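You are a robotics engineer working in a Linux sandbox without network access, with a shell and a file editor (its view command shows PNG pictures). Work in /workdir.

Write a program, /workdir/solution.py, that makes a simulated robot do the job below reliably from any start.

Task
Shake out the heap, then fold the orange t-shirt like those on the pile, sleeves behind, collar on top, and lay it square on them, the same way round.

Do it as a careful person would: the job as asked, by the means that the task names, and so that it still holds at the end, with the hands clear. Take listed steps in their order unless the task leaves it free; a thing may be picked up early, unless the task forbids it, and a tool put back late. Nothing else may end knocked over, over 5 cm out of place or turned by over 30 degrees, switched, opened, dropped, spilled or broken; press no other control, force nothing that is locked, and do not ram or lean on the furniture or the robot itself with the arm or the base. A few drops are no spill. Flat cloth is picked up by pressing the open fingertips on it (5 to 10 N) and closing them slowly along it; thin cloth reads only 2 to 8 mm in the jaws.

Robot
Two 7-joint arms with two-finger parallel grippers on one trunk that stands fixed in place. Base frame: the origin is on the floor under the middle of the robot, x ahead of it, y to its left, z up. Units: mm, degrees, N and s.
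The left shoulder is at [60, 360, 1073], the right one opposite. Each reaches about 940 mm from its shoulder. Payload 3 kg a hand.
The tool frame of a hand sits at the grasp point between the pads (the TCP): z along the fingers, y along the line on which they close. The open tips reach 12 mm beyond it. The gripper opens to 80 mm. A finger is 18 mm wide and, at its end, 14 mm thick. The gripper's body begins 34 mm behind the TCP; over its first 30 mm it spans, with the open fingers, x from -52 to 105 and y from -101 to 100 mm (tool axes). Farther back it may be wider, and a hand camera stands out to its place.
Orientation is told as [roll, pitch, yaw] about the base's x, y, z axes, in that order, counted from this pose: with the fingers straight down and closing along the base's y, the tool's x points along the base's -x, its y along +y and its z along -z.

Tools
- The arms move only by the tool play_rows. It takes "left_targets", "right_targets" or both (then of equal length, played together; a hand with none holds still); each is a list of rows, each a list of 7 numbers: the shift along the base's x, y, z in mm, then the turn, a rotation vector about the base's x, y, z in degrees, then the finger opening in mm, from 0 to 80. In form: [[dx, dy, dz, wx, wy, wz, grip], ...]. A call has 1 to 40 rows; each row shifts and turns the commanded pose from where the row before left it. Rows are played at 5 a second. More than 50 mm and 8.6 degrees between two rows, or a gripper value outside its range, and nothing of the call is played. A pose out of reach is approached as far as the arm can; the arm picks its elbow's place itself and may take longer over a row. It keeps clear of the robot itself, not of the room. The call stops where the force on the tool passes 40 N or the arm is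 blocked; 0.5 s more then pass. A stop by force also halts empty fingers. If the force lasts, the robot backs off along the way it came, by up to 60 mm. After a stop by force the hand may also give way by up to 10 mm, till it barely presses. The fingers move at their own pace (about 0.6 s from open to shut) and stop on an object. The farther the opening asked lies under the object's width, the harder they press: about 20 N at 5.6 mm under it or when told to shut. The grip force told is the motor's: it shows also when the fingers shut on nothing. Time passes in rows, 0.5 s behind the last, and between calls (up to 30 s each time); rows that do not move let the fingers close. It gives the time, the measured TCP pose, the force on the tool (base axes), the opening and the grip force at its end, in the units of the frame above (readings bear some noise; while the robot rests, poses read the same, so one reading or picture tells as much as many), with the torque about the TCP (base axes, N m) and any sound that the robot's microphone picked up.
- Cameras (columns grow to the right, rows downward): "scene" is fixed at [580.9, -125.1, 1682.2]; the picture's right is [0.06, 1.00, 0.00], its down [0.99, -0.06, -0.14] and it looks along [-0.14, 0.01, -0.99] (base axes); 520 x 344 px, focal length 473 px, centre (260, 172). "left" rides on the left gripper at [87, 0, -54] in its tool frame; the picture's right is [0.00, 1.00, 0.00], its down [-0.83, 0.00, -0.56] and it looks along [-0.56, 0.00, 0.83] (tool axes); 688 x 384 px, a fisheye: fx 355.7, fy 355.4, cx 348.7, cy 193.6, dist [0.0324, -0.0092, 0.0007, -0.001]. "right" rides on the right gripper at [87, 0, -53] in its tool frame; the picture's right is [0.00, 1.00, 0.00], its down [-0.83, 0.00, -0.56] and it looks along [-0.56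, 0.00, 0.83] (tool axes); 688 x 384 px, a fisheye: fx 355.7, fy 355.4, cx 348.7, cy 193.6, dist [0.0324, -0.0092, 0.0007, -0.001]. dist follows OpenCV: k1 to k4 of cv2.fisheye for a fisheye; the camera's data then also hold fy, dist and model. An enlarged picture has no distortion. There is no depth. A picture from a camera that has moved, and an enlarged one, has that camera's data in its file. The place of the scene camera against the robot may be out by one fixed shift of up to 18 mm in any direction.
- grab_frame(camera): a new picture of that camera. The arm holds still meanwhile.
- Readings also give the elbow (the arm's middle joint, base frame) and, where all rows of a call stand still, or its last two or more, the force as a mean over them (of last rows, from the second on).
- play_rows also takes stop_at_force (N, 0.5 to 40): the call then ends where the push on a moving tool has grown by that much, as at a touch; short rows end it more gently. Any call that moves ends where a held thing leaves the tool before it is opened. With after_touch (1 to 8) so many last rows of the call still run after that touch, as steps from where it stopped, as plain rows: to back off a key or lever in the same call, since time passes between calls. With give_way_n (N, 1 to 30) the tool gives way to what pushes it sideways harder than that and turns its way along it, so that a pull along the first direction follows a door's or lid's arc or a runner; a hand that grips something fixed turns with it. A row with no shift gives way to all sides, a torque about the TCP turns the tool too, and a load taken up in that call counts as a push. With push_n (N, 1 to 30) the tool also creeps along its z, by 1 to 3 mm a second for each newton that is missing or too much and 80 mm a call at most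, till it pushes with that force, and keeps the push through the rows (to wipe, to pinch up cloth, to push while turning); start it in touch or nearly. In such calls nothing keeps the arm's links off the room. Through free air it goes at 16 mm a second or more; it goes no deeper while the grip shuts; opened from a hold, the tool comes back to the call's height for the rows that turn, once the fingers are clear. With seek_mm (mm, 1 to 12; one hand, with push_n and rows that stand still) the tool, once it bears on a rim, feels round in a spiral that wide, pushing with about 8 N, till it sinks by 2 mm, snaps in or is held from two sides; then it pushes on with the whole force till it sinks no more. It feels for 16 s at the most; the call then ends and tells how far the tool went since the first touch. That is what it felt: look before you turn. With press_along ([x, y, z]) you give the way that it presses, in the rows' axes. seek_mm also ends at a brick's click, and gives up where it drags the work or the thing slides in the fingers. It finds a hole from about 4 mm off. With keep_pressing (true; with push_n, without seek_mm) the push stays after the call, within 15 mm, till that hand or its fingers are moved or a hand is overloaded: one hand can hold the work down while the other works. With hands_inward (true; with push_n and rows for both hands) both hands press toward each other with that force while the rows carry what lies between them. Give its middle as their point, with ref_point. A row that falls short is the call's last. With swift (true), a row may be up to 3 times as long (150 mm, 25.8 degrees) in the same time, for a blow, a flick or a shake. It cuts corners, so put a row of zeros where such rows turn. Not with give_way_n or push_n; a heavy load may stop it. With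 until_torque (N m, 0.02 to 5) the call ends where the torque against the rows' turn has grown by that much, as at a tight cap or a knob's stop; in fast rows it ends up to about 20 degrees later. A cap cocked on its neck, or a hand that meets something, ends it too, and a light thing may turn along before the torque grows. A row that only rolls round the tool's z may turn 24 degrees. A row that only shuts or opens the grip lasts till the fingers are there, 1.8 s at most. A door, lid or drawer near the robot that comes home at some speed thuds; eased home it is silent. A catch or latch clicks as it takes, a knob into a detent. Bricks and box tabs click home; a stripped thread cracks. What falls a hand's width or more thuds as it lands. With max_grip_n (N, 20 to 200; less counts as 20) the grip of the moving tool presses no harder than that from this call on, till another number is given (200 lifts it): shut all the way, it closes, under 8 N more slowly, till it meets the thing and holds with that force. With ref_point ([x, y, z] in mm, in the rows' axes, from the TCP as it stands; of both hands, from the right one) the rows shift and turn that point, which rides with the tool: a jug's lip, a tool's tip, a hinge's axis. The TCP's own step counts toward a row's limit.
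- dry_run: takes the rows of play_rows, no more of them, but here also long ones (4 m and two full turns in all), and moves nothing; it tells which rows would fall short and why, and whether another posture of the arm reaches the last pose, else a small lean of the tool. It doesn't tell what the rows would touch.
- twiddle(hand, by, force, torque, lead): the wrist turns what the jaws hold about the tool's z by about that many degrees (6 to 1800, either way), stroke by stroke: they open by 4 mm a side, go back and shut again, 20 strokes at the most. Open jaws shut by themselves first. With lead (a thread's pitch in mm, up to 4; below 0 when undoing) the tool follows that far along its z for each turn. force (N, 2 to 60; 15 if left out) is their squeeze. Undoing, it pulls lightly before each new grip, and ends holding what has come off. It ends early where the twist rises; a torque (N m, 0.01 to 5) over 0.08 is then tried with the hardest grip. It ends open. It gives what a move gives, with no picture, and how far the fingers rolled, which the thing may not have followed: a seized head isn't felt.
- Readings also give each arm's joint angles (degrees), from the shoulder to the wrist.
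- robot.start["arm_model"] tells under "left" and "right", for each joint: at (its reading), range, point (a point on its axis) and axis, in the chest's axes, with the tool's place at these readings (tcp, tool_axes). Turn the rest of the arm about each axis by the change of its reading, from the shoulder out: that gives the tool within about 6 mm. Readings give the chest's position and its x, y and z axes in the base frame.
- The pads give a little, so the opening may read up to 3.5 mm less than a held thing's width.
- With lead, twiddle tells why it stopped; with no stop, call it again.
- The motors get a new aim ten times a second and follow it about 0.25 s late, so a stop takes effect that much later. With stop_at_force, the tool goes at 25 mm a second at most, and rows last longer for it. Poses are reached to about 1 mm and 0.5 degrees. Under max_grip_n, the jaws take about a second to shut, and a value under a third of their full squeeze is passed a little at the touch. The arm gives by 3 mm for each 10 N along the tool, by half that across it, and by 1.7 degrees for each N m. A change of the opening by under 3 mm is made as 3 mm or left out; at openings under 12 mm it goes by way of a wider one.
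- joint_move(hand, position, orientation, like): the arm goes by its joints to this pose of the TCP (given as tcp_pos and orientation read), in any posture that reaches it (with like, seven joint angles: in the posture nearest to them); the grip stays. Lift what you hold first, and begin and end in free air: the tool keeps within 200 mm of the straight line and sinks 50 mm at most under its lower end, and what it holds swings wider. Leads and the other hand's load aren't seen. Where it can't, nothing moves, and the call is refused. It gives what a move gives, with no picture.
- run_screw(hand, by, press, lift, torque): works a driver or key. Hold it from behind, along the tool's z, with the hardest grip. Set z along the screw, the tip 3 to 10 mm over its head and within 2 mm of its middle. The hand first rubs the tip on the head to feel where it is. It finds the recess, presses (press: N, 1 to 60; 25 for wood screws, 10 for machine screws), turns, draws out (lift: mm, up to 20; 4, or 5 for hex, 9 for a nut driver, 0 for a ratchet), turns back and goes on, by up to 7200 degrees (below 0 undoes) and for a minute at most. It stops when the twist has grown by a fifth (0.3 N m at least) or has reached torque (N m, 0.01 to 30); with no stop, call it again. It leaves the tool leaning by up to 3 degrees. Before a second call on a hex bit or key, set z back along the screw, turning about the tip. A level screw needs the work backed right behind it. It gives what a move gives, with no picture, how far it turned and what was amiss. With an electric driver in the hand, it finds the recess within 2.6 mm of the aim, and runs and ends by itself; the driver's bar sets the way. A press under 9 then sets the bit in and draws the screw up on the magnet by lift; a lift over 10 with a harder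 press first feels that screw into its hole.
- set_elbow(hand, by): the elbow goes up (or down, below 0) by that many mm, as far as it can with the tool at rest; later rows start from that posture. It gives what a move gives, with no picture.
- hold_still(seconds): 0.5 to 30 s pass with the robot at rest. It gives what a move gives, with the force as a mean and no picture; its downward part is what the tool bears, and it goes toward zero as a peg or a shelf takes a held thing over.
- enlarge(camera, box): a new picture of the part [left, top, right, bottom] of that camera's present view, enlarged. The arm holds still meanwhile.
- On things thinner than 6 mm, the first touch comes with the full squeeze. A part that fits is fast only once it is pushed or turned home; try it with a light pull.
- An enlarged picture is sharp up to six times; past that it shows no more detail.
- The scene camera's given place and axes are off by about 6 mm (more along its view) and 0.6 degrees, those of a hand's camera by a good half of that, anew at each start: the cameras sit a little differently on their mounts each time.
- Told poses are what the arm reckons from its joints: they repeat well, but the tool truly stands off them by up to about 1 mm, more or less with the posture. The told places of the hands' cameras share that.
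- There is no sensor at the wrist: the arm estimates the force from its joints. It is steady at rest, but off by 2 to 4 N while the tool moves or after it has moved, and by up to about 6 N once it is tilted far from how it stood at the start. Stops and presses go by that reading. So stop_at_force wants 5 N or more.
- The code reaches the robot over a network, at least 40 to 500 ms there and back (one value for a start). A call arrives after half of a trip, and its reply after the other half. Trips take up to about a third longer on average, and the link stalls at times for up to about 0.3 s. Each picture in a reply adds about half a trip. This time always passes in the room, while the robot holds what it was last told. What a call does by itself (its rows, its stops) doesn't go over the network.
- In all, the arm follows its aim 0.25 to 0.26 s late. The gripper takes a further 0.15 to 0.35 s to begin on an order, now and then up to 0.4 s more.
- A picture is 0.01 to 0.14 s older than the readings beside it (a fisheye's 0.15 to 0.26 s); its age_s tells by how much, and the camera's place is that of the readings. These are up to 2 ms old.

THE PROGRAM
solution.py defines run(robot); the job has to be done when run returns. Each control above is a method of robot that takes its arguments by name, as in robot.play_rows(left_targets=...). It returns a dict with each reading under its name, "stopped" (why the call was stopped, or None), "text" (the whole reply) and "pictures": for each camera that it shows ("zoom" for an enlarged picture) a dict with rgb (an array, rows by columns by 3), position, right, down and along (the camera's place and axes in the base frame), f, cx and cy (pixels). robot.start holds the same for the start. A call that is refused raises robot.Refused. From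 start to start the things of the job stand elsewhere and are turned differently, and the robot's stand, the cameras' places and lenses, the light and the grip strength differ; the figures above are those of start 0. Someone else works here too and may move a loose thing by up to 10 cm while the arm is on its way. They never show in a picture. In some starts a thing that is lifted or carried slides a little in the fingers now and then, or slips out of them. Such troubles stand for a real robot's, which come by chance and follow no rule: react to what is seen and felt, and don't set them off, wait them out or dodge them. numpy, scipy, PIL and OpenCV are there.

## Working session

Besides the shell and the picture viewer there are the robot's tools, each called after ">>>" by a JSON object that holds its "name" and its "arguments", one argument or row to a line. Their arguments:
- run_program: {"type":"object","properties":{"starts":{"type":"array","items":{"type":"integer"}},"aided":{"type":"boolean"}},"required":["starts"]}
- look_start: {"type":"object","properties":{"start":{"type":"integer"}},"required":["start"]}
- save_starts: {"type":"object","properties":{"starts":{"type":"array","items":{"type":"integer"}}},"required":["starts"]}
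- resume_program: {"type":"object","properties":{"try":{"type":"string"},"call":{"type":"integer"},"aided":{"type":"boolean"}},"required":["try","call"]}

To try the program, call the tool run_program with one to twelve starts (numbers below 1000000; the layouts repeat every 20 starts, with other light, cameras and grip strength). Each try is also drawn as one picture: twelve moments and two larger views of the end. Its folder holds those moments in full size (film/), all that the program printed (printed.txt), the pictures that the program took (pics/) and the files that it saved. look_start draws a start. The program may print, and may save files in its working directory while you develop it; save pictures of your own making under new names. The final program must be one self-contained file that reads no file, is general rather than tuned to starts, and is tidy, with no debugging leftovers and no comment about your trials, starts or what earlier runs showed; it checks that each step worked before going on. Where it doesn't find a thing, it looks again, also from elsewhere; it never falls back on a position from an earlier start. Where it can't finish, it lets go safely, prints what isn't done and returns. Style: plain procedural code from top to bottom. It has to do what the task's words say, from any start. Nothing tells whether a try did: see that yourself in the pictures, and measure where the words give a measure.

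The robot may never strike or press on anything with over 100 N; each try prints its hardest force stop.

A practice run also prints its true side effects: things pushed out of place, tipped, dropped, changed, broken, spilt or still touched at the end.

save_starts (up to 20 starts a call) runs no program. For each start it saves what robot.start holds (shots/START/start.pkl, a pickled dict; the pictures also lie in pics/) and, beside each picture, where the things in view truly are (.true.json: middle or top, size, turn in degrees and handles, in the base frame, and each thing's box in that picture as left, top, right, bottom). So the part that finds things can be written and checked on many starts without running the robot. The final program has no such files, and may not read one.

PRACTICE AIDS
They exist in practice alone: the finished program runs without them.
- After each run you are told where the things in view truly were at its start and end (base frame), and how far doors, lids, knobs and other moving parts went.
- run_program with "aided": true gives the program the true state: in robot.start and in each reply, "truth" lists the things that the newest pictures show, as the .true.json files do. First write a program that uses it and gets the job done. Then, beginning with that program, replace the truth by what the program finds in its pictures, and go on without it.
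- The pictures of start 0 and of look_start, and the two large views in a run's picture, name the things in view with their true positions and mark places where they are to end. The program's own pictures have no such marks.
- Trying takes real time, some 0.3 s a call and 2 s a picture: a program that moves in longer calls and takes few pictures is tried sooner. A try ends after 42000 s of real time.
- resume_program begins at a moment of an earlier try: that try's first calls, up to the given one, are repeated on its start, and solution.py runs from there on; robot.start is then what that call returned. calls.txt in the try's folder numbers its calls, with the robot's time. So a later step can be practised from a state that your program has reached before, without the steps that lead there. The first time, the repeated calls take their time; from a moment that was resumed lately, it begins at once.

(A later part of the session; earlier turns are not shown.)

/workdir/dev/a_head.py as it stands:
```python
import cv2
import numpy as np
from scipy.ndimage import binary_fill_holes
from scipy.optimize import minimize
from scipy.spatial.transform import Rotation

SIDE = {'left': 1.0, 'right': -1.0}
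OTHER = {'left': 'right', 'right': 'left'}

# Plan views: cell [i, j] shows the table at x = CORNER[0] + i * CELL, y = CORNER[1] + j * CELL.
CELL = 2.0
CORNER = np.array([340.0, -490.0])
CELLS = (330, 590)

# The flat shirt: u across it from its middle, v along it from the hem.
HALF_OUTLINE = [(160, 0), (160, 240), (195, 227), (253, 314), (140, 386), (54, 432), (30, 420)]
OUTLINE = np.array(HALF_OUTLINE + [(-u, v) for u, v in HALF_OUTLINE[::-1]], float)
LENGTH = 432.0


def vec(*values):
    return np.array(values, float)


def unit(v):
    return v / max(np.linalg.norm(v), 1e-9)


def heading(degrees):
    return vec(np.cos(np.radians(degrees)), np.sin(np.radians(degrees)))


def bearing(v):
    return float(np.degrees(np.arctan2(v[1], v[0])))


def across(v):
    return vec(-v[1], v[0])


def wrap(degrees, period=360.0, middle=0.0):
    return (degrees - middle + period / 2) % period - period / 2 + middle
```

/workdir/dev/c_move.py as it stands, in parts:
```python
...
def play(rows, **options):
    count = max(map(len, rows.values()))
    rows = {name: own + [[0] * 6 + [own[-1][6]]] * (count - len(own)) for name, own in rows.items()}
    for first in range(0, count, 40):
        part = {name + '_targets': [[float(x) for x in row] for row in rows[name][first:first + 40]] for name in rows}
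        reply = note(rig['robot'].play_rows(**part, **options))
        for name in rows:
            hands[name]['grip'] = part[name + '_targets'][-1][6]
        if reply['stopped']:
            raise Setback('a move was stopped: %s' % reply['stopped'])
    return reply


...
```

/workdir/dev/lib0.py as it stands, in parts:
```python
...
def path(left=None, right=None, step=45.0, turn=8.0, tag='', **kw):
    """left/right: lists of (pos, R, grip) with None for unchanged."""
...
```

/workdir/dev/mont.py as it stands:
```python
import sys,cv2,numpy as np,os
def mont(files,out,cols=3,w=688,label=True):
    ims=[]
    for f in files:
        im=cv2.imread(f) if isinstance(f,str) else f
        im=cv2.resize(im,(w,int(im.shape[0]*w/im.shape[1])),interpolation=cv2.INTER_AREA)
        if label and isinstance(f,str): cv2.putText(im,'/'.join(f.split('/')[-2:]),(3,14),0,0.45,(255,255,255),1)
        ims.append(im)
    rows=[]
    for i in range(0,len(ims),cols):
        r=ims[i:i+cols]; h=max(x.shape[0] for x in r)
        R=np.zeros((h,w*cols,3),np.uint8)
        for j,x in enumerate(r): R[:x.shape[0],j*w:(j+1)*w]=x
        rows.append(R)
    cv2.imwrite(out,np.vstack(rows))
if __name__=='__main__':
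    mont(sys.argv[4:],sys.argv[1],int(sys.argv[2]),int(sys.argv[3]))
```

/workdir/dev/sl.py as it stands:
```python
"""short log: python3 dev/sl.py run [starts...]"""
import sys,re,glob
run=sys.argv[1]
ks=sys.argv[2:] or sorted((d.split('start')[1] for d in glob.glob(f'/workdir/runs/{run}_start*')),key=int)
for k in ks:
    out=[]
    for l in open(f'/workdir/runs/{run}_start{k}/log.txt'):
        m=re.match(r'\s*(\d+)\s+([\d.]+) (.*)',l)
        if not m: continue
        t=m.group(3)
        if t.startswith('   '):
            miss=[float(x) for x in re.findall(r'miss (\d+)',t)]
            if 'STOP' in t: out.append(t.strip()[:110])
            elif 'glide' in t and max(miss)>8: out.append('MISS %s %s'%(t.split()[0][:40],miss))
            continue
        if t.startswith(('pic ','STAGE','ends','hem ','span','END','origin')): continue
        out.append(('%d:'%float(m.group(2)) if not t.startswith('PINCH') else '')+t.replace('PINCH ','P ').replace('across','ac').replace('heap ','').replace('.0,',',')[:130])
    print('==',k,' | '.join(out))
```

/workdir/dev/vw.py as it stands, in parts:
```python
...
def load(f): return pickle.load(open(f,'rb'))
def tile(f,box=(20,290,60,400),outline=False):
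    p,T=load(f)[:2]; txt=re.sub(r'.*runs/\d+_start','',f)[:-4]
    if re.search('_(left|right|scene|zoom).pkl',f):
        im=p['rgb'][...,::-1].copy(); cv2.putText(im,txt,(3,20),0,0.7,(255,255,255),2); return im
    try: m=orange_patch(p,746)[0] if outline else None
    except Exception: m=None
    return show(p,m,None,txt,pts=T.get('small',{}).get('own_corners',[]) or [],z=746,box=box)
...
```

```bash
cd /workdir; python3 dev/sl.py 011 | sed -e 's/a move was stopped: //g' -e 's/ 22.0 44.0 7//g' -e 's/pinch_once<pinch</PP</g' | cut -c1-1500
```

```text
== 0 0:variant 0 middle close=8.7 gap=44.0 slope=1.0 top=6 lean=0 end=0 peel=0 | 1:pile [594,464,771] 24.0 | P [r,7.9] | 24:rope 203 | P [r,4.3] | 52:rope 464 | P [l,3.2] | 78:print cells 0 | 78:lie [528,-9.2,308,228,-95.0] 0.061 [1] flat 0.329 False | 78:print cells 0 | P side [r,7.0] [l,3.2] | 96:way -1.0 sense 1.0 swing 71.7 | 117:print cells 737 | 117:lie [548,-17.8,-5.1,193,94.7] 0.067 [1] flat 0.146 True | 117:print cells 737 | P side [r,2.5] [l,3.2] | 129:way 1.0 sense 1.0 swing 24.4 | 149:print cells 733 | 149:lie [648,2.1,3.8,208,66.4] 0.077 [1] flat 0.118 True | 149:print cells 733 | P side [r,2.7] [l,2.5] | 164:way 1.0 sense 1.0 swing 17.7 | 183:print cells 766 | 183:lie [640,-0.874,4.2,207,83.0] 0.070 [1,-1] flat 0.095 True | P sides 24.0 44.0 7 [l,2.0] [r,5.6] | 219:strip [618,-41.6] 56.3 423 177 fill 0.887 | P half 20.0 44.0 7 [l,2.3] [r,3.8] | MISS glide<fold_in_half [212.0, 196.0] | 255:packet [653,-20.0] 0.0 229 199 fill 0.831 | P carry 16.0 44.0 7 [l,5.0] | 285:pile [594,464,771] 24.0 | 285:result centre=[608,472,805] top_z=843
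== 1 0:variant 1 single close=8.7 gap=44.0 slope=1.3 top=-10 lean=0 end=0 peel=0 | 1:pile [597,464,771] -29.0 | P [r,8.1] | 25:rope 385 | P [r,4.7] | 56:rope 446 | P [l,4.3] | 83:print cells 21 | 83:lie [496,-7.7,311,227,-114] 0.078 [1] flat 0.444 False | 83:print cells 21 | P side [r,3.6] [l,3.2] | 99:way -1.0 sense 1.0 swing 68.3 | 118:print cells 0 | 118:lie [552,-29.4,351,196,84.0] 0.090 [1] flat 0.189 False | 118:print cells 0 | P side [r,4.4] [l,2.9] | 134:way -1.0 sense 1.0 swing 29.7 | 152:print cells 624 | 152:lie [546,-13.8,-3.3,195,79.6] 0.069 [1] flat 0.181 True | 152:print cells 624 | P side [r,2.2] [l,0.0] | P side 26.0 44.0 11 [l,0.0] | P side 34.0 64.0 9 [l,0.0] | 191:SETBACK the left hand holds no cloth | 197:print cells 647 | 197:lie [548,-11.2,356,196,78.7] 0.068 [1] flat 0.175 True | 197:print cells 647 | P side [r,2.3] [l,2.3] | 217:way 1.0 sense 1.0 swing 24.8
== 2 0:variant 2 trailer close=5.5 gap=44.0 slope=1.0 top=20 lean=0 end=0 peel=0 | 1:pile [650,445,771] -2.0 | P [r,8.2] | 33:rope 187 | P [r,3.1] | 61:rope 426 | STOP PP<shake_out stopped in row 7 (left hand): the held thing left the tool | 69:SETBACK stopped in row 7 (left hand): the held thing left the tool; the commanded pose is now the measured one | P [r,3.6] | 97:rope 441 | P [r,3.4] | 124:rope 458 | P [l,2.9] | 150:print cells 0 | 150:lie [462,-43.1,83,94.4,295] 0.037 [1,-1] flat 0.366 False | 150:print cells 0 | P side [r,3.1] [l,4.0] | 161:way -1.0 sense 1.0 swing -64.0 | 179:print cells 721 | 179:lie [545,14.8,4.8,91.3,326] 0.121 [1,-1] flat 0.375 True | 179:print cells 721 | P side [r,6.1] [l,6.1] | 196:way -1.0 sense 1.0 swing -13.8
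== 3 0:variant 3 middle close=5.5 gap=60.0 slope=1.3 top=6 lean=0 end=0 peel=0 | 2:pile [632,390,771] 32.0 | P [r,8.9] | 28:rope 206 | P [r,4.3] | 52:rope 451 | P [l,3.0] | 76:print cells 0 | 76:lie [423,-17.1,268,21,505] 0.879 [1,-1] flat 0.879 False | P [r,4.3] | 99:rope 464 | P [l,5.0] | 127:print cells 509 | 127:lie [508,-62.5,225,318,-110] 0.084 [-1] flat 0.518 True | 127:print cells 509 | P side [l,5.0] [r,3.6] | 141:way 1.0 sense -1.0 swing -62.3 | 157:print cells 683 | 157:lie [658,-64,177,108,383] 0.099 [1,-1] flat 0.129 True | 157:print cells 683 | P side [l,3.0] [r,4.3] | 175:way -1.0 sense -1.0 swing 23.2 | 190:print cells 775 | 190:lie [601,-61.2,186,74.1,366] 0.132 [1,-1] flat 0.209 True | 190:print cells 775 | P side [l,2.6] [r,4.6] | 201:way -1.0 sense -1.0 swing 14.1
== 4 0:variant 4 single close=8.7 gap=60.0 slope=1.0 top=-10 lean=16 end=0 peel=0 | 2:pile [624,480,771] -19.0 | P [r,3.4] | 24:rope 442 | P [r,3.2] | 50:rope 474 | P [l,3.2] | 75:print cells 0 | 75:lie [515,-8,307,229,-113] 0.038 [1] flat 0.407 False | 75:print cells 0 | P side [r,4.5] [l,3.4] | 92:way -1.0 sense 1.0 swing 70.2 | 110:print cells 0 | 110:lie [597,37.8,327,107,279] 0.204 [1,-1] flat 0.459 False | 110:print cells 50 | STOP glide<pinch_once<pinch stopped in row 7 (right hand): the force on the tool passed it | 114:SETBACK stopped in row 7 (right hand): the force on the tool passed its limit at 57 N (the readings are from a | 117:print cells 0 | 117:lie [596,37.9,327,107,280] 0.203 [1,-1] flat 0.458 False | 117:print cells 51 | STOP glide<pinch_once<pinch stopped in row 7 (right hand): the force on the tool passed it | 121:SETBACK stopped in row 7 (right hand): the force on the tool passed its limit at 52 N (the readings are from a | 125:print cells 0 | 125:lie [596,38.2,327,107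,279] 0.203 [1,-1] flat 0.458 False | 125:print cells 48 | STOP glide<pinch_once<pinch stopped in row 7 (right hand): the force on the tool passed it | 128:SETBACK stopped in row 7 (right hand): the force on the tool passed its limit at 71 N (the readings are from a | 132:print cells 0 | 132:lie [597,38,327,107,280] 0.203 [1,-1] flat 0.455 False | 132:print cells 36 | STOP glide<pinch_once<pinch stopped in row 7 (right hand): the force on the tool passed it | 136:SETBACK stopped in row 7 (
== 5 0:variant 5 middle90 close=8.7 gap=60.0 slope=1.3 top=20 lean=16 end=0 peel=150 | 2:pile [629,476,771] -18.0 | P [r,3.0] | 25:rope 474 | P [l,0.0] | P 26.0 44.0 11 [l,1.6] | 61:print cells 0 | 61:lie [517,-46.9,223,314,-108] 0.084 [-1] flat 0.486 False | 61:print cells 0 | P side [l,3.5] [r,3.0] | 76:way -1.0 sense -1.0 swing -61.6 | 92:print cells 717 | 92:lie [573,-25.1,181,262,-65.4] 0.128 [1] flat 0.246 True | 92:print cells 717 | STOP glide<pinch_once<pinch stopped in row 12 (right hand): the force on the tool passed i | 97:SETBACK stopped in row 12 (right hand): the force on the tool passed its limit at 65 N (the readings are from  | 103:print cells 726 | 103:lie [572,-24.1,181,262,-67.4] 0.128 [1] flat 0.243 True | 103:print cells 726 | STOP glide<pinch_once<pinch stopped in row 12 (right hand): the force on the tool passed i | 107:SETBACK stopped in row 12 (right hand): the force on the tool passed its limit at 48 N (the readings are from  | 113:print cells 728 | 113:lie [573,-23.6,181,267,-64.3] 0.126 [1] flat 0.243 True | 113:print cells 728 | MISS glide<pinch_once<pinch [149.0, 69.0] | STOP glide<pinch_once<pinch stopped in row 3 (left hand): the arm was blocked (hand on the | 121:SETBACK stopped in row 3 (left hand): the arm was blocked (hand on the other arm); the commanded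 pose is now t | 125:print cells 762 | 125:lie [573,-24.6,181,268,-61.7] 0.131 [1] flat 0.247 True | 125:print cells 762 | MISS glide<pinch_once<pinch [151.0, 71.0] | STOP glide<pinch_once
== 6 0:variant 6 single close=5.5 gap=44.0 slope=1.0 top=6 lean=16 end=-10 peel=150 | 1:pile [630,390,771] 25.0 | P [r,3.6] | 28:rope 421 | P [r,4.5] | 56:rope 456 | P [l,4.3] | 86:print cells 0 | 86:lie [518,2.6,312,224,-106] 0.102 [1] flat 0.495 False | 86:print cells 0 | P side [r,5.2] [l,3.5] | 103:way -1.0 sense 1.0 swing 66.3 | 120:print cells 587 | 120:lie [552,-34.8,-2.1,281,-80.6] 0.157 [-1] flat 0.314 True | 120:print cells 587 | STOP glide<pinch_once<pinch stopped in row 7 (right hand): the force on the tool passed it | 124:SETBACK stopped in row 7 (right hand): the force on the tool passed its limit at 58 N (the readings are from a | 128:print cells 580 | 128:lie [554,-31.8,358,283,-79.0] 0.156 [-1] flat 0.313 True | 128:print cells 580 | STOP glide<pinch_once<pinch stopped in row 7 (right hand): the force on the tool passed it | 131:SETBACK stopped in row 7 (right hand): the force on the tool passed its limit at 53 N (the readings are from a | 135:print cells 572 | 135:lie [556,-31.8,358,284,-80.8] 0.155 [-1] flat 0.311 True | 135:print cells 572 | P side [r,5.6] [l,2.0] | 149:way -1.0 sense 1.0 swing 0.0 | STOP glide<lay_flat stopped in row 5 (right hand): the held thing left the tool; the comma | 151:SETBACK stopped in row 5 (right hand): the held thing left the tool; the commanded pose is now the measured on | 155:print cells 15 | 155:lie [442,56,343,197,-23.6] 0.216 [1] flat 0.468 False | 155:print cells 420 | P side [r,3.0] [l,5.2] | 171:way 1.0 sense 1.0 sw
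== 7 0:variant 7 middle90 close=5.5 gap=44.0 slope=1.3 top=-10 lean=16 end=-10 peel=150 | 1:pile [643,456,771] -21.0 | P [r,3.0] | 28:rope 419 | P [r,4.2] | 58:rope 468 | P [l,4.6] | 90:print cells 0 | 90:lie [425,-34.4,276,18.7,478] 0.896 [1,-1] flat 0.896 False | P [r,4.2] | 120:rope 463 | P [l,2.3] | 147:print cells 0 | 147:lie [494,-61.1,224,313,-119] 0.047 [-1] flat 0.452 False | 147:print cells 0 | P side [l,3.4] [r,4.2] | 164:way -1.0 sense -1.0 swing -61.1 | 181:print cells 686 | 181:lie [546,-24.9,183,270,-81.6] 0.190 [] flat 0.376 True
== 8 0:variant 8 trailer close=8.7 gap=44.0 slope=1.0 top=20 lean=0 end=-10 peel=150 | 1:pile [625,437,771] 27.0 | P [r,2.8] | 24:rope 448 | P [l,3.6] | 50:print cells 0 | 50:lie [489,-65.8,231,313,-145] 0.164 [-1] flat 0.710 False | 50:print cells 668 | P side [l,4.8] [r,3.1] | 63:way 1.0 sense -1.0 swing -61.1 | 81:print cells 588 | 81:lie [669,-35.7,174,270,-37.7] 0.115 [1,-1] flat 0.195 True | 81:print cells 588 | STOP glide<pinch_once<pinch stopped in row 11 (right hand): the force on the tool passed i | 85:SETBACK stopped in row 11 (right hand): the force on the tool passed its limit at 52 N (the readings are from  | 90:print cells 592 | 90:lie [667,-35.9,174,271,-37.8] 0.117 [1,-1] flat 0.194 True | 90:print cells 592 | STOP glide<pinch_once<pinch stopped in row 7 (right hand): the force on the tool passed it | 93:SETBACK stopped in row 7 (right hand): the force on the tool passed its limit at 49 N (the readings are from a | 98:print cells 594 | 98:lie [668,-36,174,268,-36.9] 0.116 [1,-1] flat 0.193 True | 98:print cells 594 | STOP glide<pinch_once<pinch stopped in row 7 (right hand): the force on the tool passed it | 101:SETBACK stopped in row 7 (right hand): the force on the tool passed its limit at 62 N (the readings are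 from a | 105:print cells 592 | 105:lie [669,-34,174,269,-38.4] 0.116 [1,-1] flat 0.194 True | 105:print cells 592 | STOP glide<pinch_once<pinch stopped in row 7 (right hand): the force on the tool passed it | 109:SETBACK stopped in row 7 (right hand
== 9 0:variant 9 middle close=8.7 gap=60.0 slope=1.3 top=6 lean=0 end=-10 peel=150 | 1:pile [593,415,771] -9.0 | P [r,6.6] | 23:rope 406 | P [r,2.4] | 48:rope 467 | P [l,3.4] | 74:print cells 11 | 74:lie [518,8,313,226,-111] 0.089 [1] flat 0.507 False | 74:print cells 11 | P side [r,0.0] [l,0.0] | P side 26.0 44.0 11 [r,3.1] [l,3.9] | 100:way -1.0 sense 1.0 swing 67.9 | 116:print cells 0 | 116:lie [547,-28.3,351,205,27.2] 0.194 [1] flat 0.373 False | 116:print cells 0 | P side [r,2.3] [l,3.0] | 133:way -1.0 sense 1.0 swing 31.7 | 148:print cells 753 | 148:lie [570,19.3,3.3,110,364] 0.089 [1,-1] flat 0.165 True | 148:print cells 753 | P side [r,2.9] [l,2.9] | 157:way -1.0 sense 1.0 swing -14.6 | 172:print cells 448 | 172:lie [557,46.8,7.3,90,332] 0.121 [1,-1] flat 0.330 True | 172:print cells 448 | P side [r,2.9] [l,2.8] | 182:way -1.0 sense 1.0 swing -12.0 | 197:print cells 0 | 197:lie [536,71.6,11.6,77.3,276] 0.142 [1,-1] flat 0.516 False | 197:print cells 8 | P side [r,2.6] [l,7.4] | 211:way 1.0 sense 1.0 swing -11.9
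== 10 0:variant 10 trailer close=5.5 gap=60.0 slope=1.0 top=-10 lean=0 end=-10 peel=0 | 1:pile [621,396,771] 21.0 | STOP PP<shake_out stopped in row 6 (right hand): the held thing left the too | 14:SETBACK stopped in row 6 (right hand): the held thing left the tool; the commanded pose is now the measured on | P [r,7.0] | 50:rope 356 | P [r,8.1] | 83:rope 415 | P [r,3.5] | 117:rope 463 | P [l,3.8] | 145:print cells 0 | 145:lie [491,-58.6,222,319,-108] 0.204 [-1] flat 0.253 True | 145:print cells 45 | P side [l,4.1] [r,3.5] | 159:way 1.0 sense -1.0 swing -61.1 | 177:print cells 761 | 177:lie [661,-52.7,180,271,-45.5] 0.104 [1,-1] flat 0.182 True | 177:print cells 761 | STOP glide<pinch_once<pinch stopped in row 7 (right hand): the force on the tool passed it | 181:SETBACK stopped in row 7 (right hand): the force on the tool passed its limit at 75 N (the readings are from a | 185:print cells 844 | 185:lie [662,-54.4,179,273,-43.0] 0.105 [1,-1] flat 0.179 True | 185:print cells 844 | STOP glide<pinch_once<pinch stopped in row 7 (right hand): the force on the tool passed it | 189:SETBACK stopped in row 7 (right hand): the force on the tool passed its limit at 66 N (the readings are from a | 193:print cells 779 | 193:lie [659,-55.5,179,274,-41.3] 0.104 [1,-1] flat 0.178 True | 193:print cells 779 | STOP glide<pinch_once<pinch stopped in row 7 (right hand): the force on the tool passed it | 197:SETBACK stopped in row 7 (right hand): the force on the tool passed its limit at 75 N (th
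== 11 0:variant 11 single close=5.5 gap=60.0 slope=1.3 top=20 lean=0 end=-10 peel=0 | 1:pile [563,382,771] -2.0 | P [r,3.0] | 25:rope 464 | P [l,2.2] | 49:print cells 0 | 49:lie [519,-47.8,227,313,-111] 0.094 [-1] flat 0.488 False | 49:print cells 0 | P side [l,3.1] [r,3.4] | 59:way -1.0 sense -1.0 swing -66.8 | 76:print cells 701 | 76:lie [545,-26.1,185,288,-66.7] 0.189 [-1] flat 0.342 True | 76:print cells 701 | P side [l,4.8] [r,2.9] | 90:way 1.0 sense -1.0 swing -34.3 | 105:print cells 632 | 105:lie [658,-64.2,178,90.3,343] 0.075 [1,-1] flat 0.227 True | 105:print cells 632 | P side [l,2.4] [r,3.3] | 115:way -1.0 sense -1.0 swing 18.7 | 131:print cells 710 | 131:lie [607,-54.5,185,81.5,348] 0.098 [1,-1] flat 0.227 True | 131:print cells 710 | P side [l,2.7] [r,3.1] | 142:way -1.0 sense -1.0 swing 14.9 | 158:print cells 738 | 158:lie [591,-64.8,184,83.4,332] 0.121 [1,-1] flat 0.313 True | 158:print cells 738 | P side [l,3.3] [r,2.7] | 169:way -1.0 sense -1.0 swing 13.7 | 183:print cells 270 | 183:lie [548,-9.2,173,346,61.5] 0.177 [-1] flat 0.331 True | 183:print cells 270 | P side [l,3.8] [r,0.0] | P side 26.0 44.0 11 [r,3.8] | 207:way 1.0 sense -1.0 swing -14.7
```

```bash
cd /workdir; for k in 4 5 6 8 10; do echo == $k; grep -B3 -m1 "STOP glide" runs/011_start$k/log.txt | cut -c1-330; done; grep -A3 -m1 "STOP glide" runs/011_start8/log.txt | cut -c1-500; python3 dev/vw.py 5 1700 '011_start0/*spread' '011_start1/*spread' '011_start11/*spread' '011_start9/*spread'
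```

```text
== 4
1781 110.3 lie [597,37.8,327,107,279] 0.204 [1,-1] flat 0.459 False
1781 110.3 STAGE side
1781 110.3 print cells 50
1789 114.0    STOP glide<pinch_once<pinch a move was stopped: stopped in row 7 (right hand): the force on the tool passed its limit at 57 N (the readings are from after the stop); the commanded pose is now the measured one [l,[400,138,920]] [r,[439,-32.6,988]]
== 5
1546  92.6 lie [573,-25.1,181,262,-65.4] 0.128 [1] flat 0.246 True
1546  92.6 STAGE side
1546  92.6 print cells 717
1554  97.1    STOP glide<pinch_once<pinch a move was stopped: stopped in row 12 (right hand): the force on the tool passed its limit at 65 N (the readings are from after the stop) (hand on the other arm); the commanded pose is now the measured one [l,[412,85.0,923]] [r,[438,-91.2,991]]
== 6
2166 120.6 lie [552,-34.8,-2.1,281,-80.6] 0.157 [-1] flat 0.314 True
2166 120.6 STAGE side
2166 120.6 print cells 587
2171 124.5    STOP glide<pinch_once<pinch a move was stopped: stopped in row 7 (right hand): the force on the tool passed its limit at 58 N (the readings are from after the stop); the commanded pose is now the measured one [l,[414,142,899]] [r,[431,-31.6,937]]
== 8
1336  81.3 lie [669,-35.7,174,270,-37.7] 0.115 [1,-1] flat 0.195 True
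1336  81.3 STAGE side
1336  81.3 print cells 588
1372  85.3    STOP glide<pinch_once<pinch a move was stopped: stopped in row 11 (right hand): the force on the tool passed its limit at 52 N (the readings are from after the stop) (hand on the other arm); the commanded pose is now the measured one [l,[437,103,927]] [r,[465,-66.1,990]]
== 10
3057 177.2 lie [661,-52.7,180,271,-45.5] 0.104 [1,-1] flat 0.182 True
3057 177.2 STAGE side
3057 177.2 print cells 761
3064 181.0    STOP glide<pinch_once<pinch a move was stopped: stopped in row 7 (right hand): the force on the tool passed its limit at 75 N (the readings are from after the stop) (hand on the other arm); the commanded pose is now the measured one [l,[428,100,935]] [r,[462,-94.5,1009]]
1372  85.3    STOP glide<pinch_once<pinch a move was stopped: stopped in row 11 (right hand): the force on the tool passed its limit at 52 N (the readings are from after the stop) (hand on the other arm); the commanded pose is now the measured one [l,[437,103,927]] [r,[465,-66.1,990]]
1372  85.3 SETBACK a move was stopped: stopped in row 11 (right hand): the force on the tool passed its limit at 52 N (the readings are from after the stop) (hand on the other arm); the commanded pose is now the measured one
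1376  87.7     let_go L [437,104,1052] miss 1 gap 39.8 F [-1,-1,1] J [15,-15,18,137,5,58,-95] R [464,-65.6,1117] miss 2 gap 40.0 F [0,0,-1] J [17,-8,17,120,5,71,30]
1376  87.7 STAGE spread
```

View /tmp/m.png

```text
read_image /tmp/m.png failed: ret.returncode=1, ret.stderr=b'convert: the picture is 8500x5400 pixels; each side may be at most 4096\n'
```

```bash
cd /workdir; python3 dev/vw.py 5 340 '011_start0/*spread' '011_start1/*spread' '011_start11/*spread' '011_start9/*spread'
```

```text
(no output)
```

View /tmp/m.png

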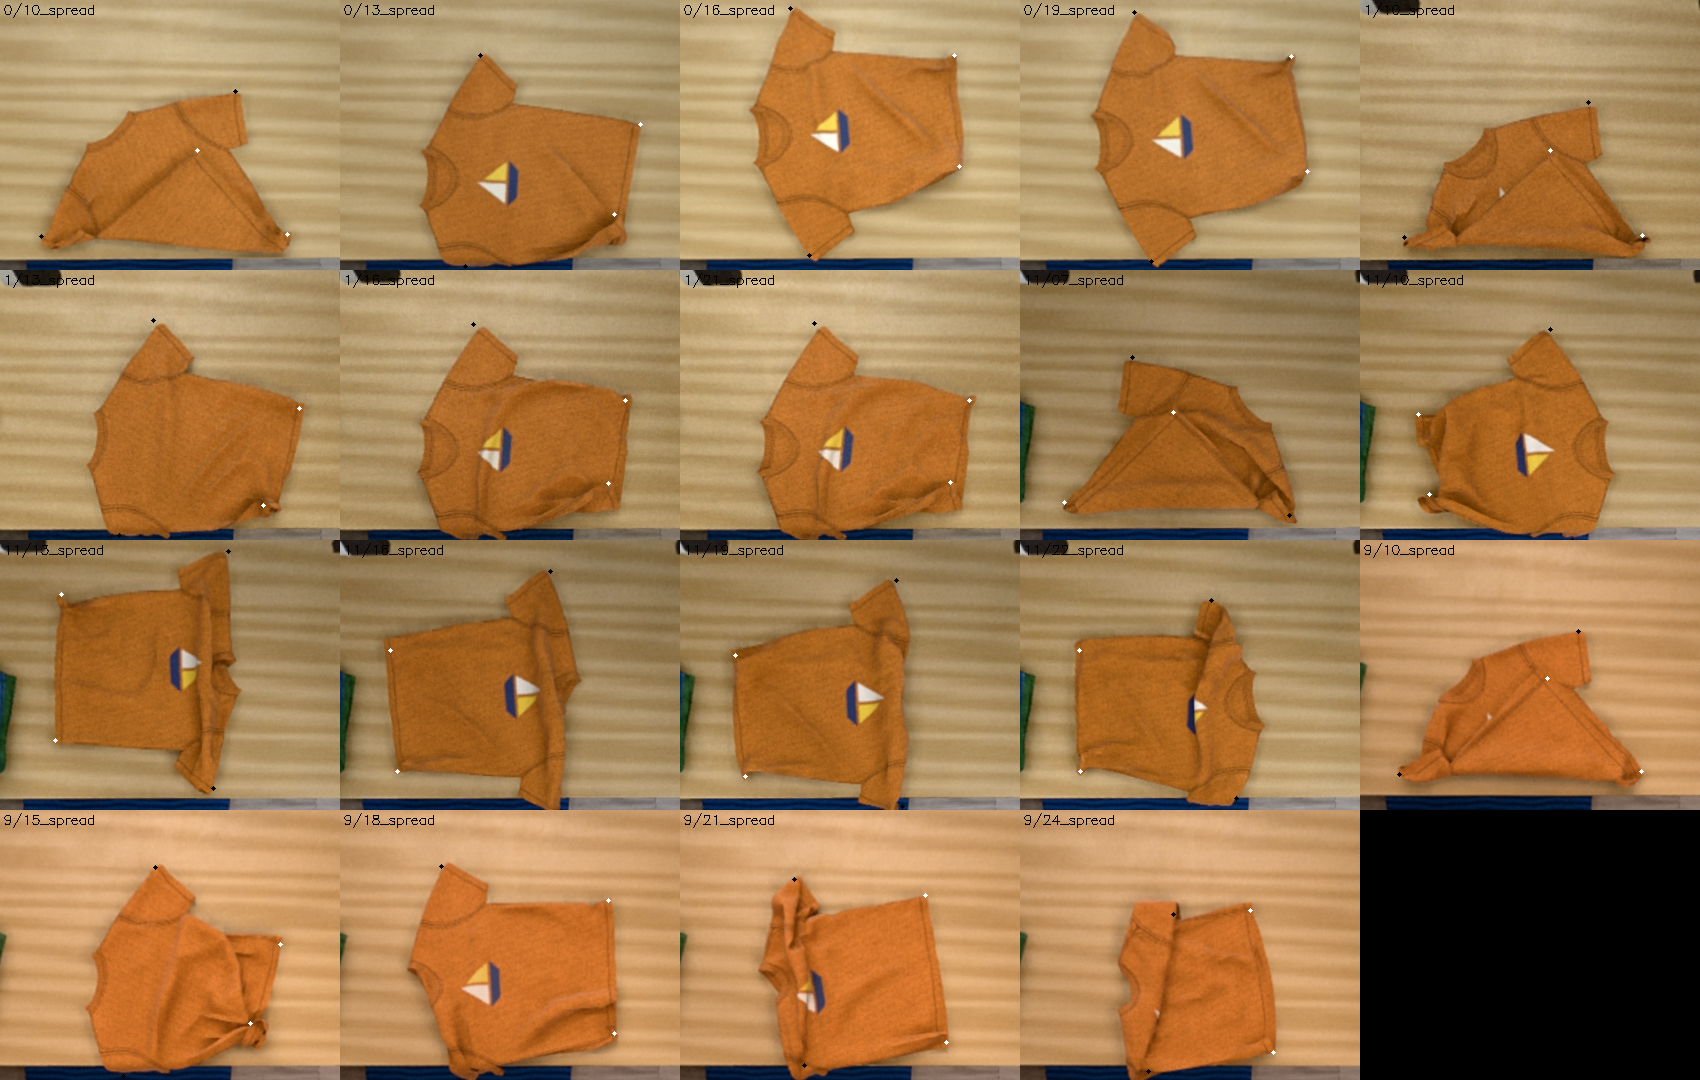

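```bash
cd /workdir; ls runs/011_start0 runs/011_start6 | grep pkl | tr '\n' ' '; python3 dev/sl.py 011 6 | tr '|' '\n' | tail -12; BOX=20,260,100,560 python3 dev/vw.py 3 600 '011_start0/*strip' '011_start0/*packet' '011_start0/*placed' '011_start6/*strip' '011_start6/*placed'
```

```text
01_pile.pkl 02_heap.pkl 03_pinch_right.pkl 04_hang1_scene.pkl 05_heap.pkl 06_pinch_right.pkl 07_hang1_scene.pkl 08_heap.pkl 09_pinch_left.pkl 10_spread.pkl 11_pinch_right.pkl 12_pinch_left.pkl 13_spread.pkl 14_pinch_right.pkl 15_pinch_left.pkl 16_spread.pkl 17_pinch_right.pkl 18_pinch_left.pkl 19_spread.pkl 20_pinch_left.pkl 21_pinch_right.pkl 22_hang2_scene.pkl 23_hang2_left.pkl 24_hang2_right.pkl 25_turn2_scene.pkl 26_strip.pkl 27_pinch_left.pkl 28_pinch_right.pkl 29_hang3_scene.pkl 30_hang3_left.pkl 31_hang3_right.pkl 32_packet.pkl 33_pinch_left.pkl 34_hang3_scene.pkl 35_hang3_left.pkl 36_placed.pkl 37_placed.pkl 01_pile.pkl 02_heap.pkl 03_pinch_right.pkl 04_hang1_scene.pkl 05_heap.pkl 06_pinch_right.pkl 07_hang1_scene.pkl 08_heap.pkl 09_pinch_left.pkl 10_spread.pkl 11_pinch_right.pkl 12_pinch_left.pkl 13_spread.pkl 14_spread.pkl 15_spread.pkl 16_pinch_right.pkl 17_pinch_left.pkl 18_spread.pkl 19_pinch_right.pkl 20_pinch_left.pkl 21_spread.pkl 22_pinch_left.pkl 23_pinch_right.pkl 24_hang2_scene.pkl 25_hang2_left.pkl 26_hang2_right.pkl 27_turn2_scene.pkl 28_strip.pkl 29_pinch_left.pkl 30_hang3_scene.pkl 31_hang3_left.pkl 32_placed.pkl 33_placed.pkl  155:print cells 15 
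 155:lie [442,56,343,197,-23.6] 0.216 [1] flat 0.468 False 
 155:print cells 420 
 P side 22.0 44.0 7 [r,3.0] [l,5.2] 
 171:way 1.0 sense 1.0 swing 40.7 
 187:print cells 655 
 187:lie [656,10.4,4.7,78.4,366] 0.065 [1,-1] flat 0.149 True 
 P sides 24.0 44.0 7 [l,3.8] [r,5.9] 
 221:strip [616,-34.6] 61.0 411 177 fill 0.921 
 P half 0.0 44.0 7 [l,3.5] 
 243:pile [630,390,771] 25.0 
 243:result centre=[634,380,801] top_z=835
```

View /tmp/m.png

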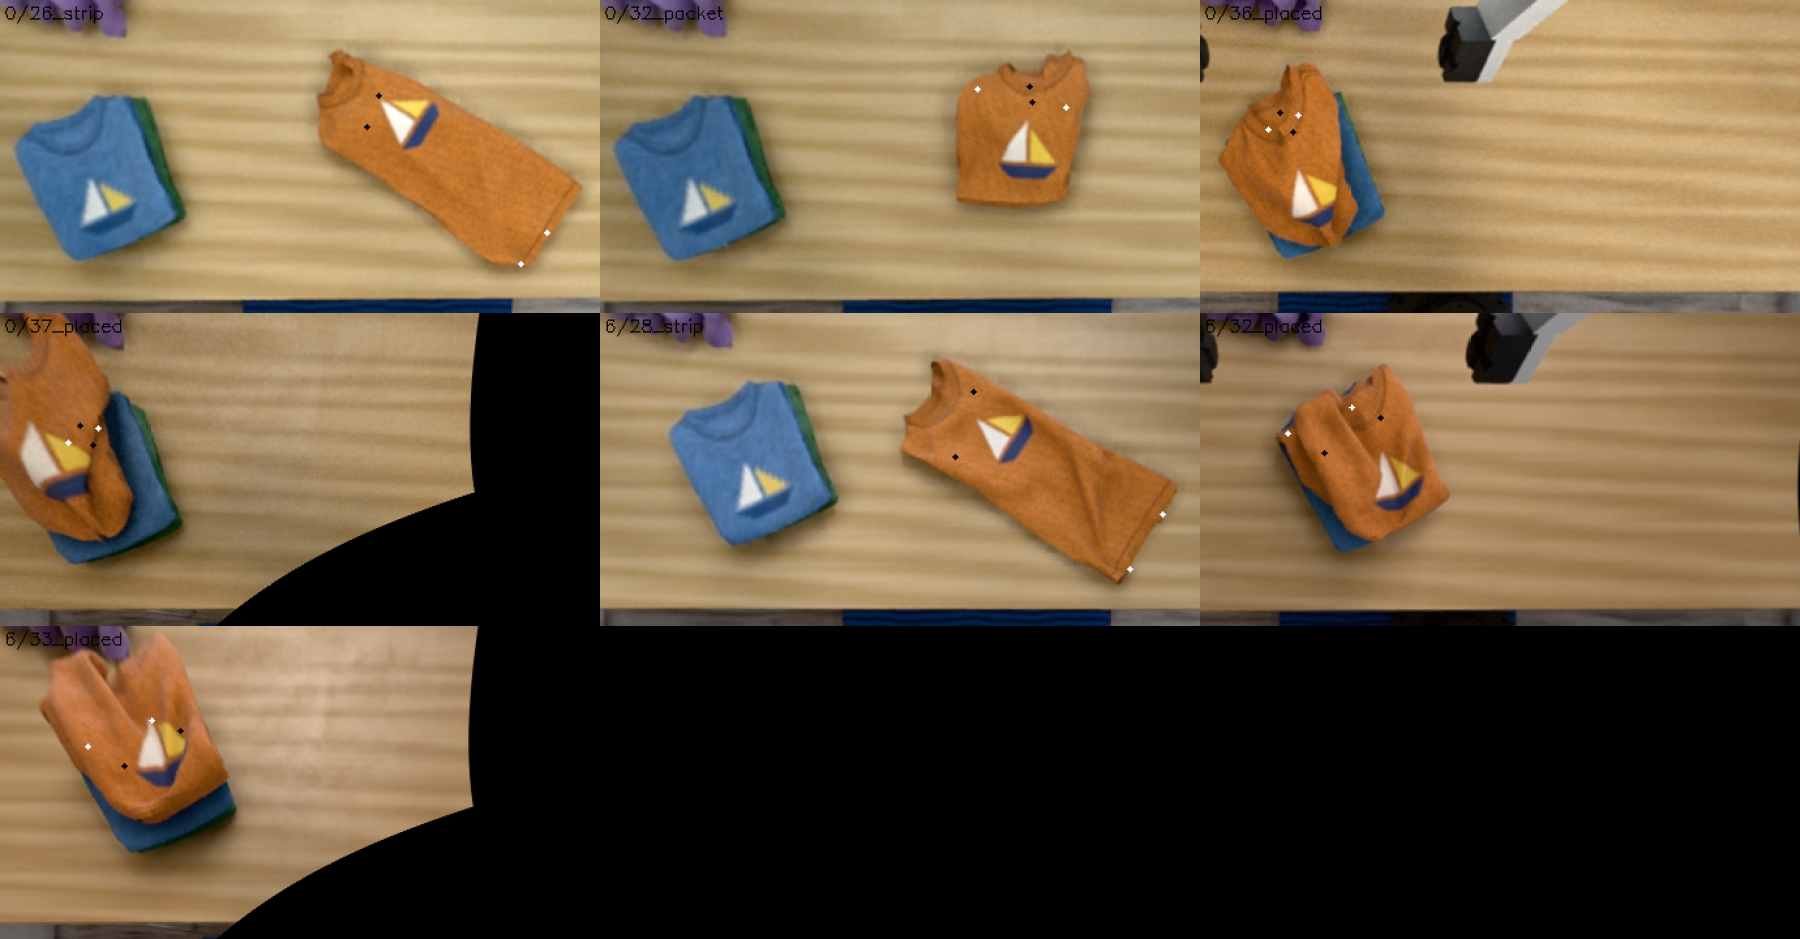

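```bash
cd /workdir; sed -n '/STAGE sides/,/STAGE carry/p' runs/011_start0/log.txt | cut -c6-260 | grep -v "pinch_\(left\|right\)"; python3 - <<'E'
import pickle
p,T=pickle.load(open('/workdir/runs/011_start0/32_packet.pkl','rb'))
for k in T: print(k,T[k])
E
python3 dev/vw.py 3 600 '011_start0/22' '011_start0/23' '011_start0/24' '011_start0/25'  '011_start0/29' '011_start0/30'
```

```text
183.8 STAGE sides
187.9     glide<pinch_once<pinch L [540,109,866] miss 2 gap 43.6 F [-1,0,-1] J [13,18,14,129,-8,34,-52] R [571,-242,866] miss 1 gap 43.7 F [-1,0,0] J [-7,17,20,132,-10,32,-75]
189.5     glide<pinch_once<pinch L [542,108,765] miss 1 gap 43.6 F [-2,0,0] J [16,32,10,126,-14,22,-48] R [571,-243,764] miss 1 gap 43.7 F [-2,-1,-1] J [-2,31,13,130,-19,21,-68]
193.5     pinch_once<pinch<fold_sides L [543,107,755] miss 10 gap 2.2 F [-4,2,7] J [17,34,9,125,-15,21,-47] R [572,-243,756] miss 8 gap 5.6 F [0,0,7] J [-2,32,12,130,-20,19,-68]
194.7     pinch_once<pinch<fold_sides L [542,108,770] miss 3 gap 2.0 F [0,-1,1] J [16,32,10,126,-14,23,-47] R [571,-243,771] miss 4 gap 5.6 F [0,-1,-1] J [-3,30,13,130,-19,21,-68]
194.7 PINCH sides 24.0 44.0 7 [l,2.0] [r,5.6]
198.8     glide<fold_sides L [666,142,1142] miss 1 gap 1.8 F [-2,0,1] J [4,16,18,88,-5,77,-99] R [475,-162,1142] miss 1 gap 5.4 F [0,-1,0] J [-5,-20,27,127,10,72,-41]
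200.9     shake<fold_sides L [666,141,1142] miss 1 gap 2.0 F [-1,-1,0] J [4,16,19,88,-5,77,-99] R [476,-163,1143] miss 1 gap 5.4 F [-1,0,-1] J [-4,-20,26,127,9,71,-40]
200.9 pic 22 hang2_scene [[464,-180,1129],[462,-185,880],[680,51.0,787],[595,116,1001]] [665,153,1012] 0.180 1151
200.9 pic 23 hang2_left [[464,-180,1129],[461,-185,880],[658,65.0,783],[593,117,1002]] [658,156,1013] 0.170 1151
200.9 pic 24 hang2_right [[464,-180,1129],[460,-184,880],[673,56.0,785],[594,117,1002]] [662,154,1012] 0.180 1151
205.2     glide<fold_sides L [806,53.8,921] miss 1 gap 2.0 F [-2,1,-1] J [14,57,15,55,-14,62,-94] R [617,-250,920] miss 0 gap 5.4 F [0,0,0] J [-12,16,24,123,-10,42,-40]
205.2 pic 25 turn2_scene [[605,-268,906],[524,-223,747],[675,55.0,741],[734,31.0,780]] [812,74.0,794] 0.420 928
208.8     glide<fold_sides L [657,146,763] miss 2 gap 1.8 F [-1,1,0] J [6,43,14,105,-17,33,-91] R [468,-157,764] miss 0 gap 5.4 F [0,1,-1] J [7,25,14,142,-26,14,-12]
215.6     let_go<fold_sides L [657,146,888] miss 1 gap 29.9 F [-2,0,0] J [4,29,17,108,-11,44,-95] R [467,-157,889] miss 1 gap 30.4 F [-2,0,-1] J [-4,4,30,146,-4,31,-29]
215.6 STAGE strip
219.2     glide<look L [430,500,1080] miss 1 gap 79.9 F [-2,-1,0] J [-20,-27,-1,145,0,62,-21] R [525,-70.3,1298] miss 1 gap 79.9 F [-1,-1,0] J [2,12,33,70,2,111,35]
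219.2 pic 26 strip [[455,-170,750],[503,-210,742],[664,66.0,741],[713,48.0,745]] [766,111,764] 0.450 781
219.2 strip [618,-41.6] 56.3 423 177 fill 0.887
219.2 STAGE half
223.1     glide<fold_in_half L [475,47.7,951] miss 1 gap 43.9 F [-1,0,0] J [6,3,30,137,-3,33,6] R [759,-140,949] miss 2 gap 43.9 F [-1,0,-1] J [-10,51,41,70,-26,73,-118]
224.6     glide<pinch_once<pinch L [563,-9.3,868] miss 6 gap 43.9 F [-2,1,1] J [13,29,23,116,-21,32,17] R [667,-80.9,866] miss 1 gap 43.9 F [0,-1,0] J [-12,47,43,94,-29,56,-107]
226.0     glide<pinch_once<pinch L [568,-13.7,766] miss 1 gap 43.9 F [-2,1,0] J [19,42,16,111,-27,23,21] R [668,-79.9,765] miss 0 gap 43.9 F [-1,0,1] J [-8,56,37,92,-34,48,-105]
234.9     pinch_once<pinch<fold_in_half L [569,-14.7,756] miss 10 gap 2.5 F [-3,0,6] J [20,43,15,110,-28,22,22] R [668,-78.6,759] miss 6 gap 8.6 F [1,0,7] J [-7,57,36,91,-34,48,-105]
236.6     pinch_once<pinch<fold_in_half L [569,-13.7,769] miss 4 gap 2.3 F [-1,1,-1] J [19,41,16,111,-27,23,21] R [666,-79.8,772] miss 5 gap 3.8 F [-1,-1,-2] J [-8,56,37,92,-33,48,-105]
236.6 PINCH half 20.0 44.0 7 [l,2.3] [r,3.8]
239.4     glide<fold_in_half L [568,-13.9,816] miss 212 gap 2.3 F [-1,0,0] J [6,39,30,112,-37,30,27] R [667,-79.8,832] miss 196 gap 3.8 F [0,1,0] J [-12,50,42,94,-32,53,-105]
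242.2     glide<drape<fold_in_half L [785,61.3,1003] miss 0 gap 2.3 F [-2,0,-2] J [-3,54,44,60,-30,71,-57] R [785,-60.7,1003] miss 1 gap 3.6 F [0,-1,-3] J [2,51,33,59,-20,70,-60]
243.9     drape<fold_in_half L [785,61.1,1003] miss 0 gap 2.3 F [-2,0,-2] J [-3,54,44,60,-30,71,-57] R [785,-60.8,1003] miss 0 gap 3.6 F [0,-1,-3] J [2,51,33,59,-20,70,-60]
243.9 pic 29 hang3_scene [[765,54.0,794],[754,-84.0,769],[772,-26.0,799],[807,-33.0,841]] [821,-52.0,783] 0.130 1006
243.9 pic 30 hang3_left [[764,54.0,794],[753,-84.0,769],[771,-26.0,799],[806,-33.0,840]] [820,-52.0,783] 0.130 1006
243.9 pic 31 hang3_right [[764,54.0,794],[752,-84.0,770],[771,-26.0,799],[806,-33.0,840]] [819,-52.0,783] 0.130 1006
248.8     glide<drape<fold_in_half L [559,61.3,768] miss 1 gap 2.3 F [-1,1,0] J [-12,45,39,118,-44,29,-33] R [559,-61.4,769] miss 1 gap 3.6 F [0,0,1] J [-2,40,29,120,-30,24,-42]
251.4     let_go L [559,61.5,893] miss 0 gap 30.4 F [-2,2,-1] J [-23,32,54,122,-30,39,-41] R [559,-61.7,893] miss 1 gap 29.5 F [0,0,-1] J [-12,25,42,123,-18,36,-49]
252.8     glide<part_hands L [559,171,970] miss 0 gap 30.4 F [-1,0,0] J [-48,14,70,128,-17,48,-57] R [559,-171,971] miss 1 gap 29.5 F [0,0,-1] J [-25,7,46,129,-6,46,-65]
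252.8 STAGE packet
255.3     glide<look L [430,499,1080] miss 1 gap 79.7 F [-2,1,1] J [-67,-37,42,144,25,68,-42] R [524,-69.8,1298] miss 1 gap 79.9 F [0,0,0] J [-11,14,49,70,-2,111,38]
255.3 pic 32 packet [[723,51.0,742],[695,-86.0,741],[727,-30.0,741],[703,-34.0,773]] [763,-54.0,757] 0.260 787
255.3 packet [653,-20.0] 0.0 229 199 fill 0.831
255.3 STAGE carry
small {'name': 'small t-shirt', 'centre': [659.0, -24.0, 758.0], 'corners': [[770.0, -110.0, 754.0], [723.0, 69.0, 756.0], [556.0, 80.0, 755.0], [557.0, -80.0, 760.0]], 'top_z': 787.0, 'own_corners': [[723.0, 51.0, 742.0], [695.0, -86.0, 741.0], [727.0, -30.0, 741.0], [703.0, -34.0, 773.0]], 'lies_open': 0.26, 'neck': [763.0, -54.0, 757.0]}
folde_top {'name': 'folded t-shirt', 'centre': [594.0, 464.0, 771.0], 'size': [189.0, 229.0, 21.0], 'yaw': -66.0, 'tilt': 0, 'foot_top_z': [761.0, 782.0]}
folde {'name': 'folded t-shirt', 'centre': [606.0, 460.0, 750.0], 'size': [189.0, 229.0, 21.0], 'yaw': -69.0, 'tilt': 0, 'foot_top_z': [738.0, 762.0]}
purpl {'name': 'purple towel', 'centre': [908.0, 523.0, 758.0], 'corners': [[979.0, 602.0, 751.0], [876.0, 644.0, 746.0], [816.0, 443.0, 743.0], [1022.0, 411.0, 745.0]], 'top_z': 794.0, 'own_corners': [[886.0, 590.0, 743.0], [816.0, 443.0, 743.0], [1026.0, 425.0, 743.0], [906.0, 577.0, 788.0]], 'lies_open': 0.32}
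```

View /tmp/m.png

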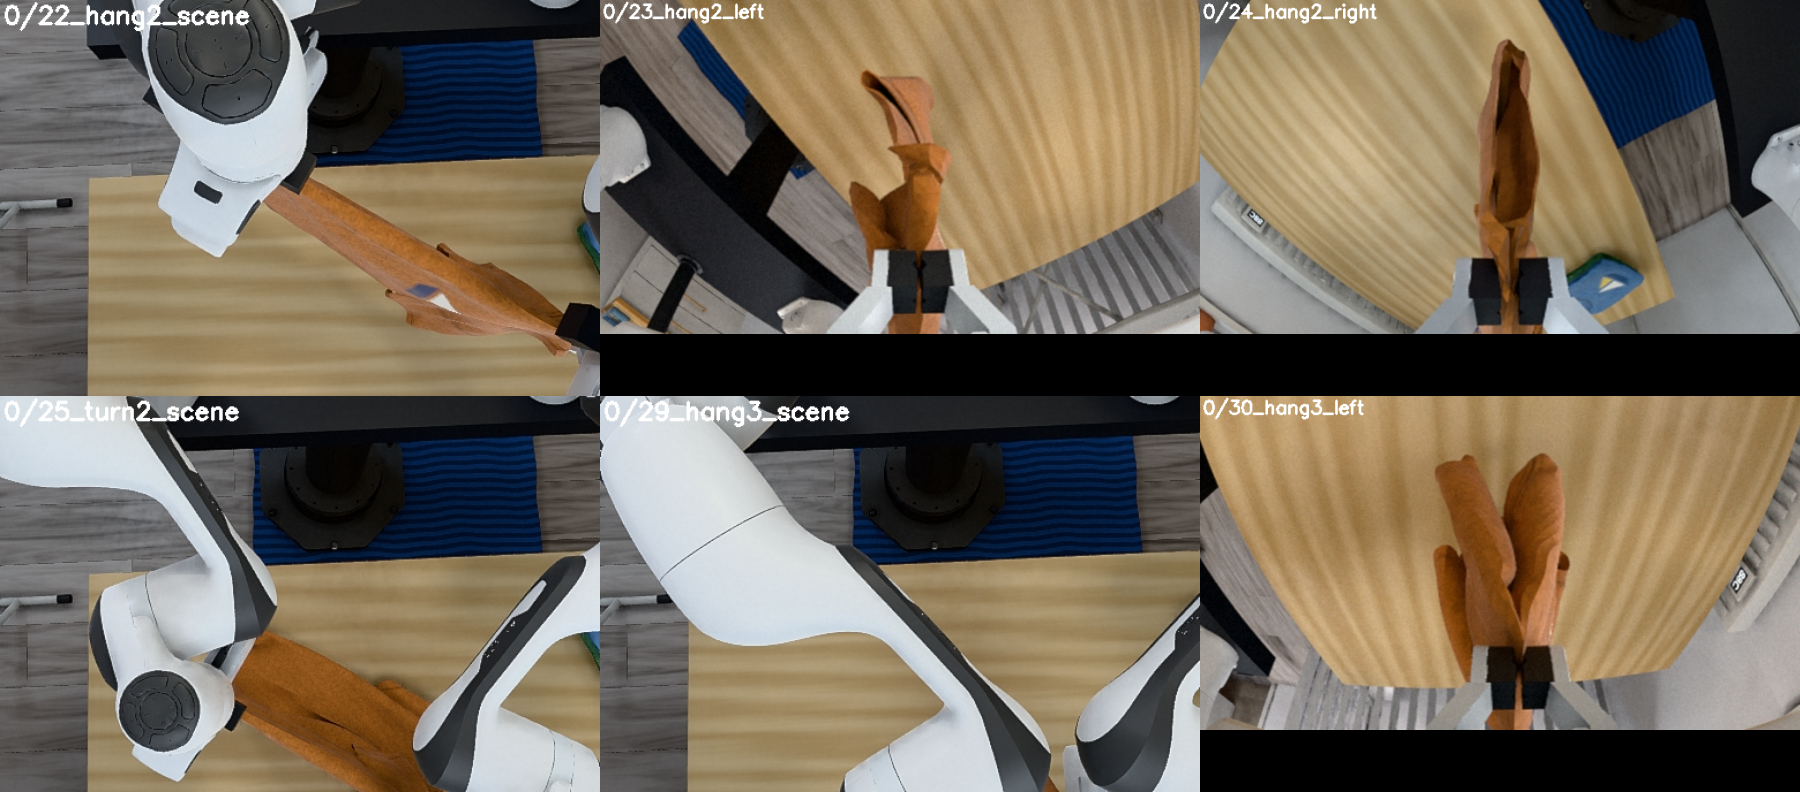

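```bash
cd /workdir; python3 - <<'E'
import sys; sys.path.insert(0,'dev')
from vw import *
import json
fs=[sorted(glob.glob(f'/workdir/runs/011_start{k}/*spread.pkl'))[0] for k in (2,3,4,5,6,7,8,10)]
fs+=[sorted(glob.glob(f'/workdir/runs/011_start{k}/*spread.pkl'))[1] for k in (4,5,8,10)]
mont([tile(f) for f in fs],'/tmp/m.png',6,280)
for k in range(12):
    for f in sorted(glob.glob(f'/workdir/runs/011_start{k}/*.pkl'))[-1:]:
        T=load(f)[1]; p=T.get('purpl'); 
        if p: print(k,T['folde_top']['centre'][:2],T['folde_top']['yaw']+90,[c[:2] for c in p['corners']])
E
```

```text
0 [594.0, 464.0] 24.0 [[979.0, 602.0], [876.0, 644.0], [816.0, 443.0], [1022.0, 411.0]]
1 [597.0, 464.0] -29.0 [[979.0, 602.0], [876.0, 644.0], [816.0, 443.0], [1022.0, 411.0]]
6 [630.0, 390.0] 25.0 [[979.0, 602.0], [876.0, 643.0], [816.0, 443.0], [1022.0, 411.0]]
9 [593.0, 415.0] -9.0 [[979.0, 602.0], [876.0, 643.0], [816.0, 443.0], [1022.0, 411.0]]
11 [563.0, 382.0] -2.0 [[979.0, 602.0], [876.0, 644.0], [816.0, 443.0], [1022.0, 411.0]]
```

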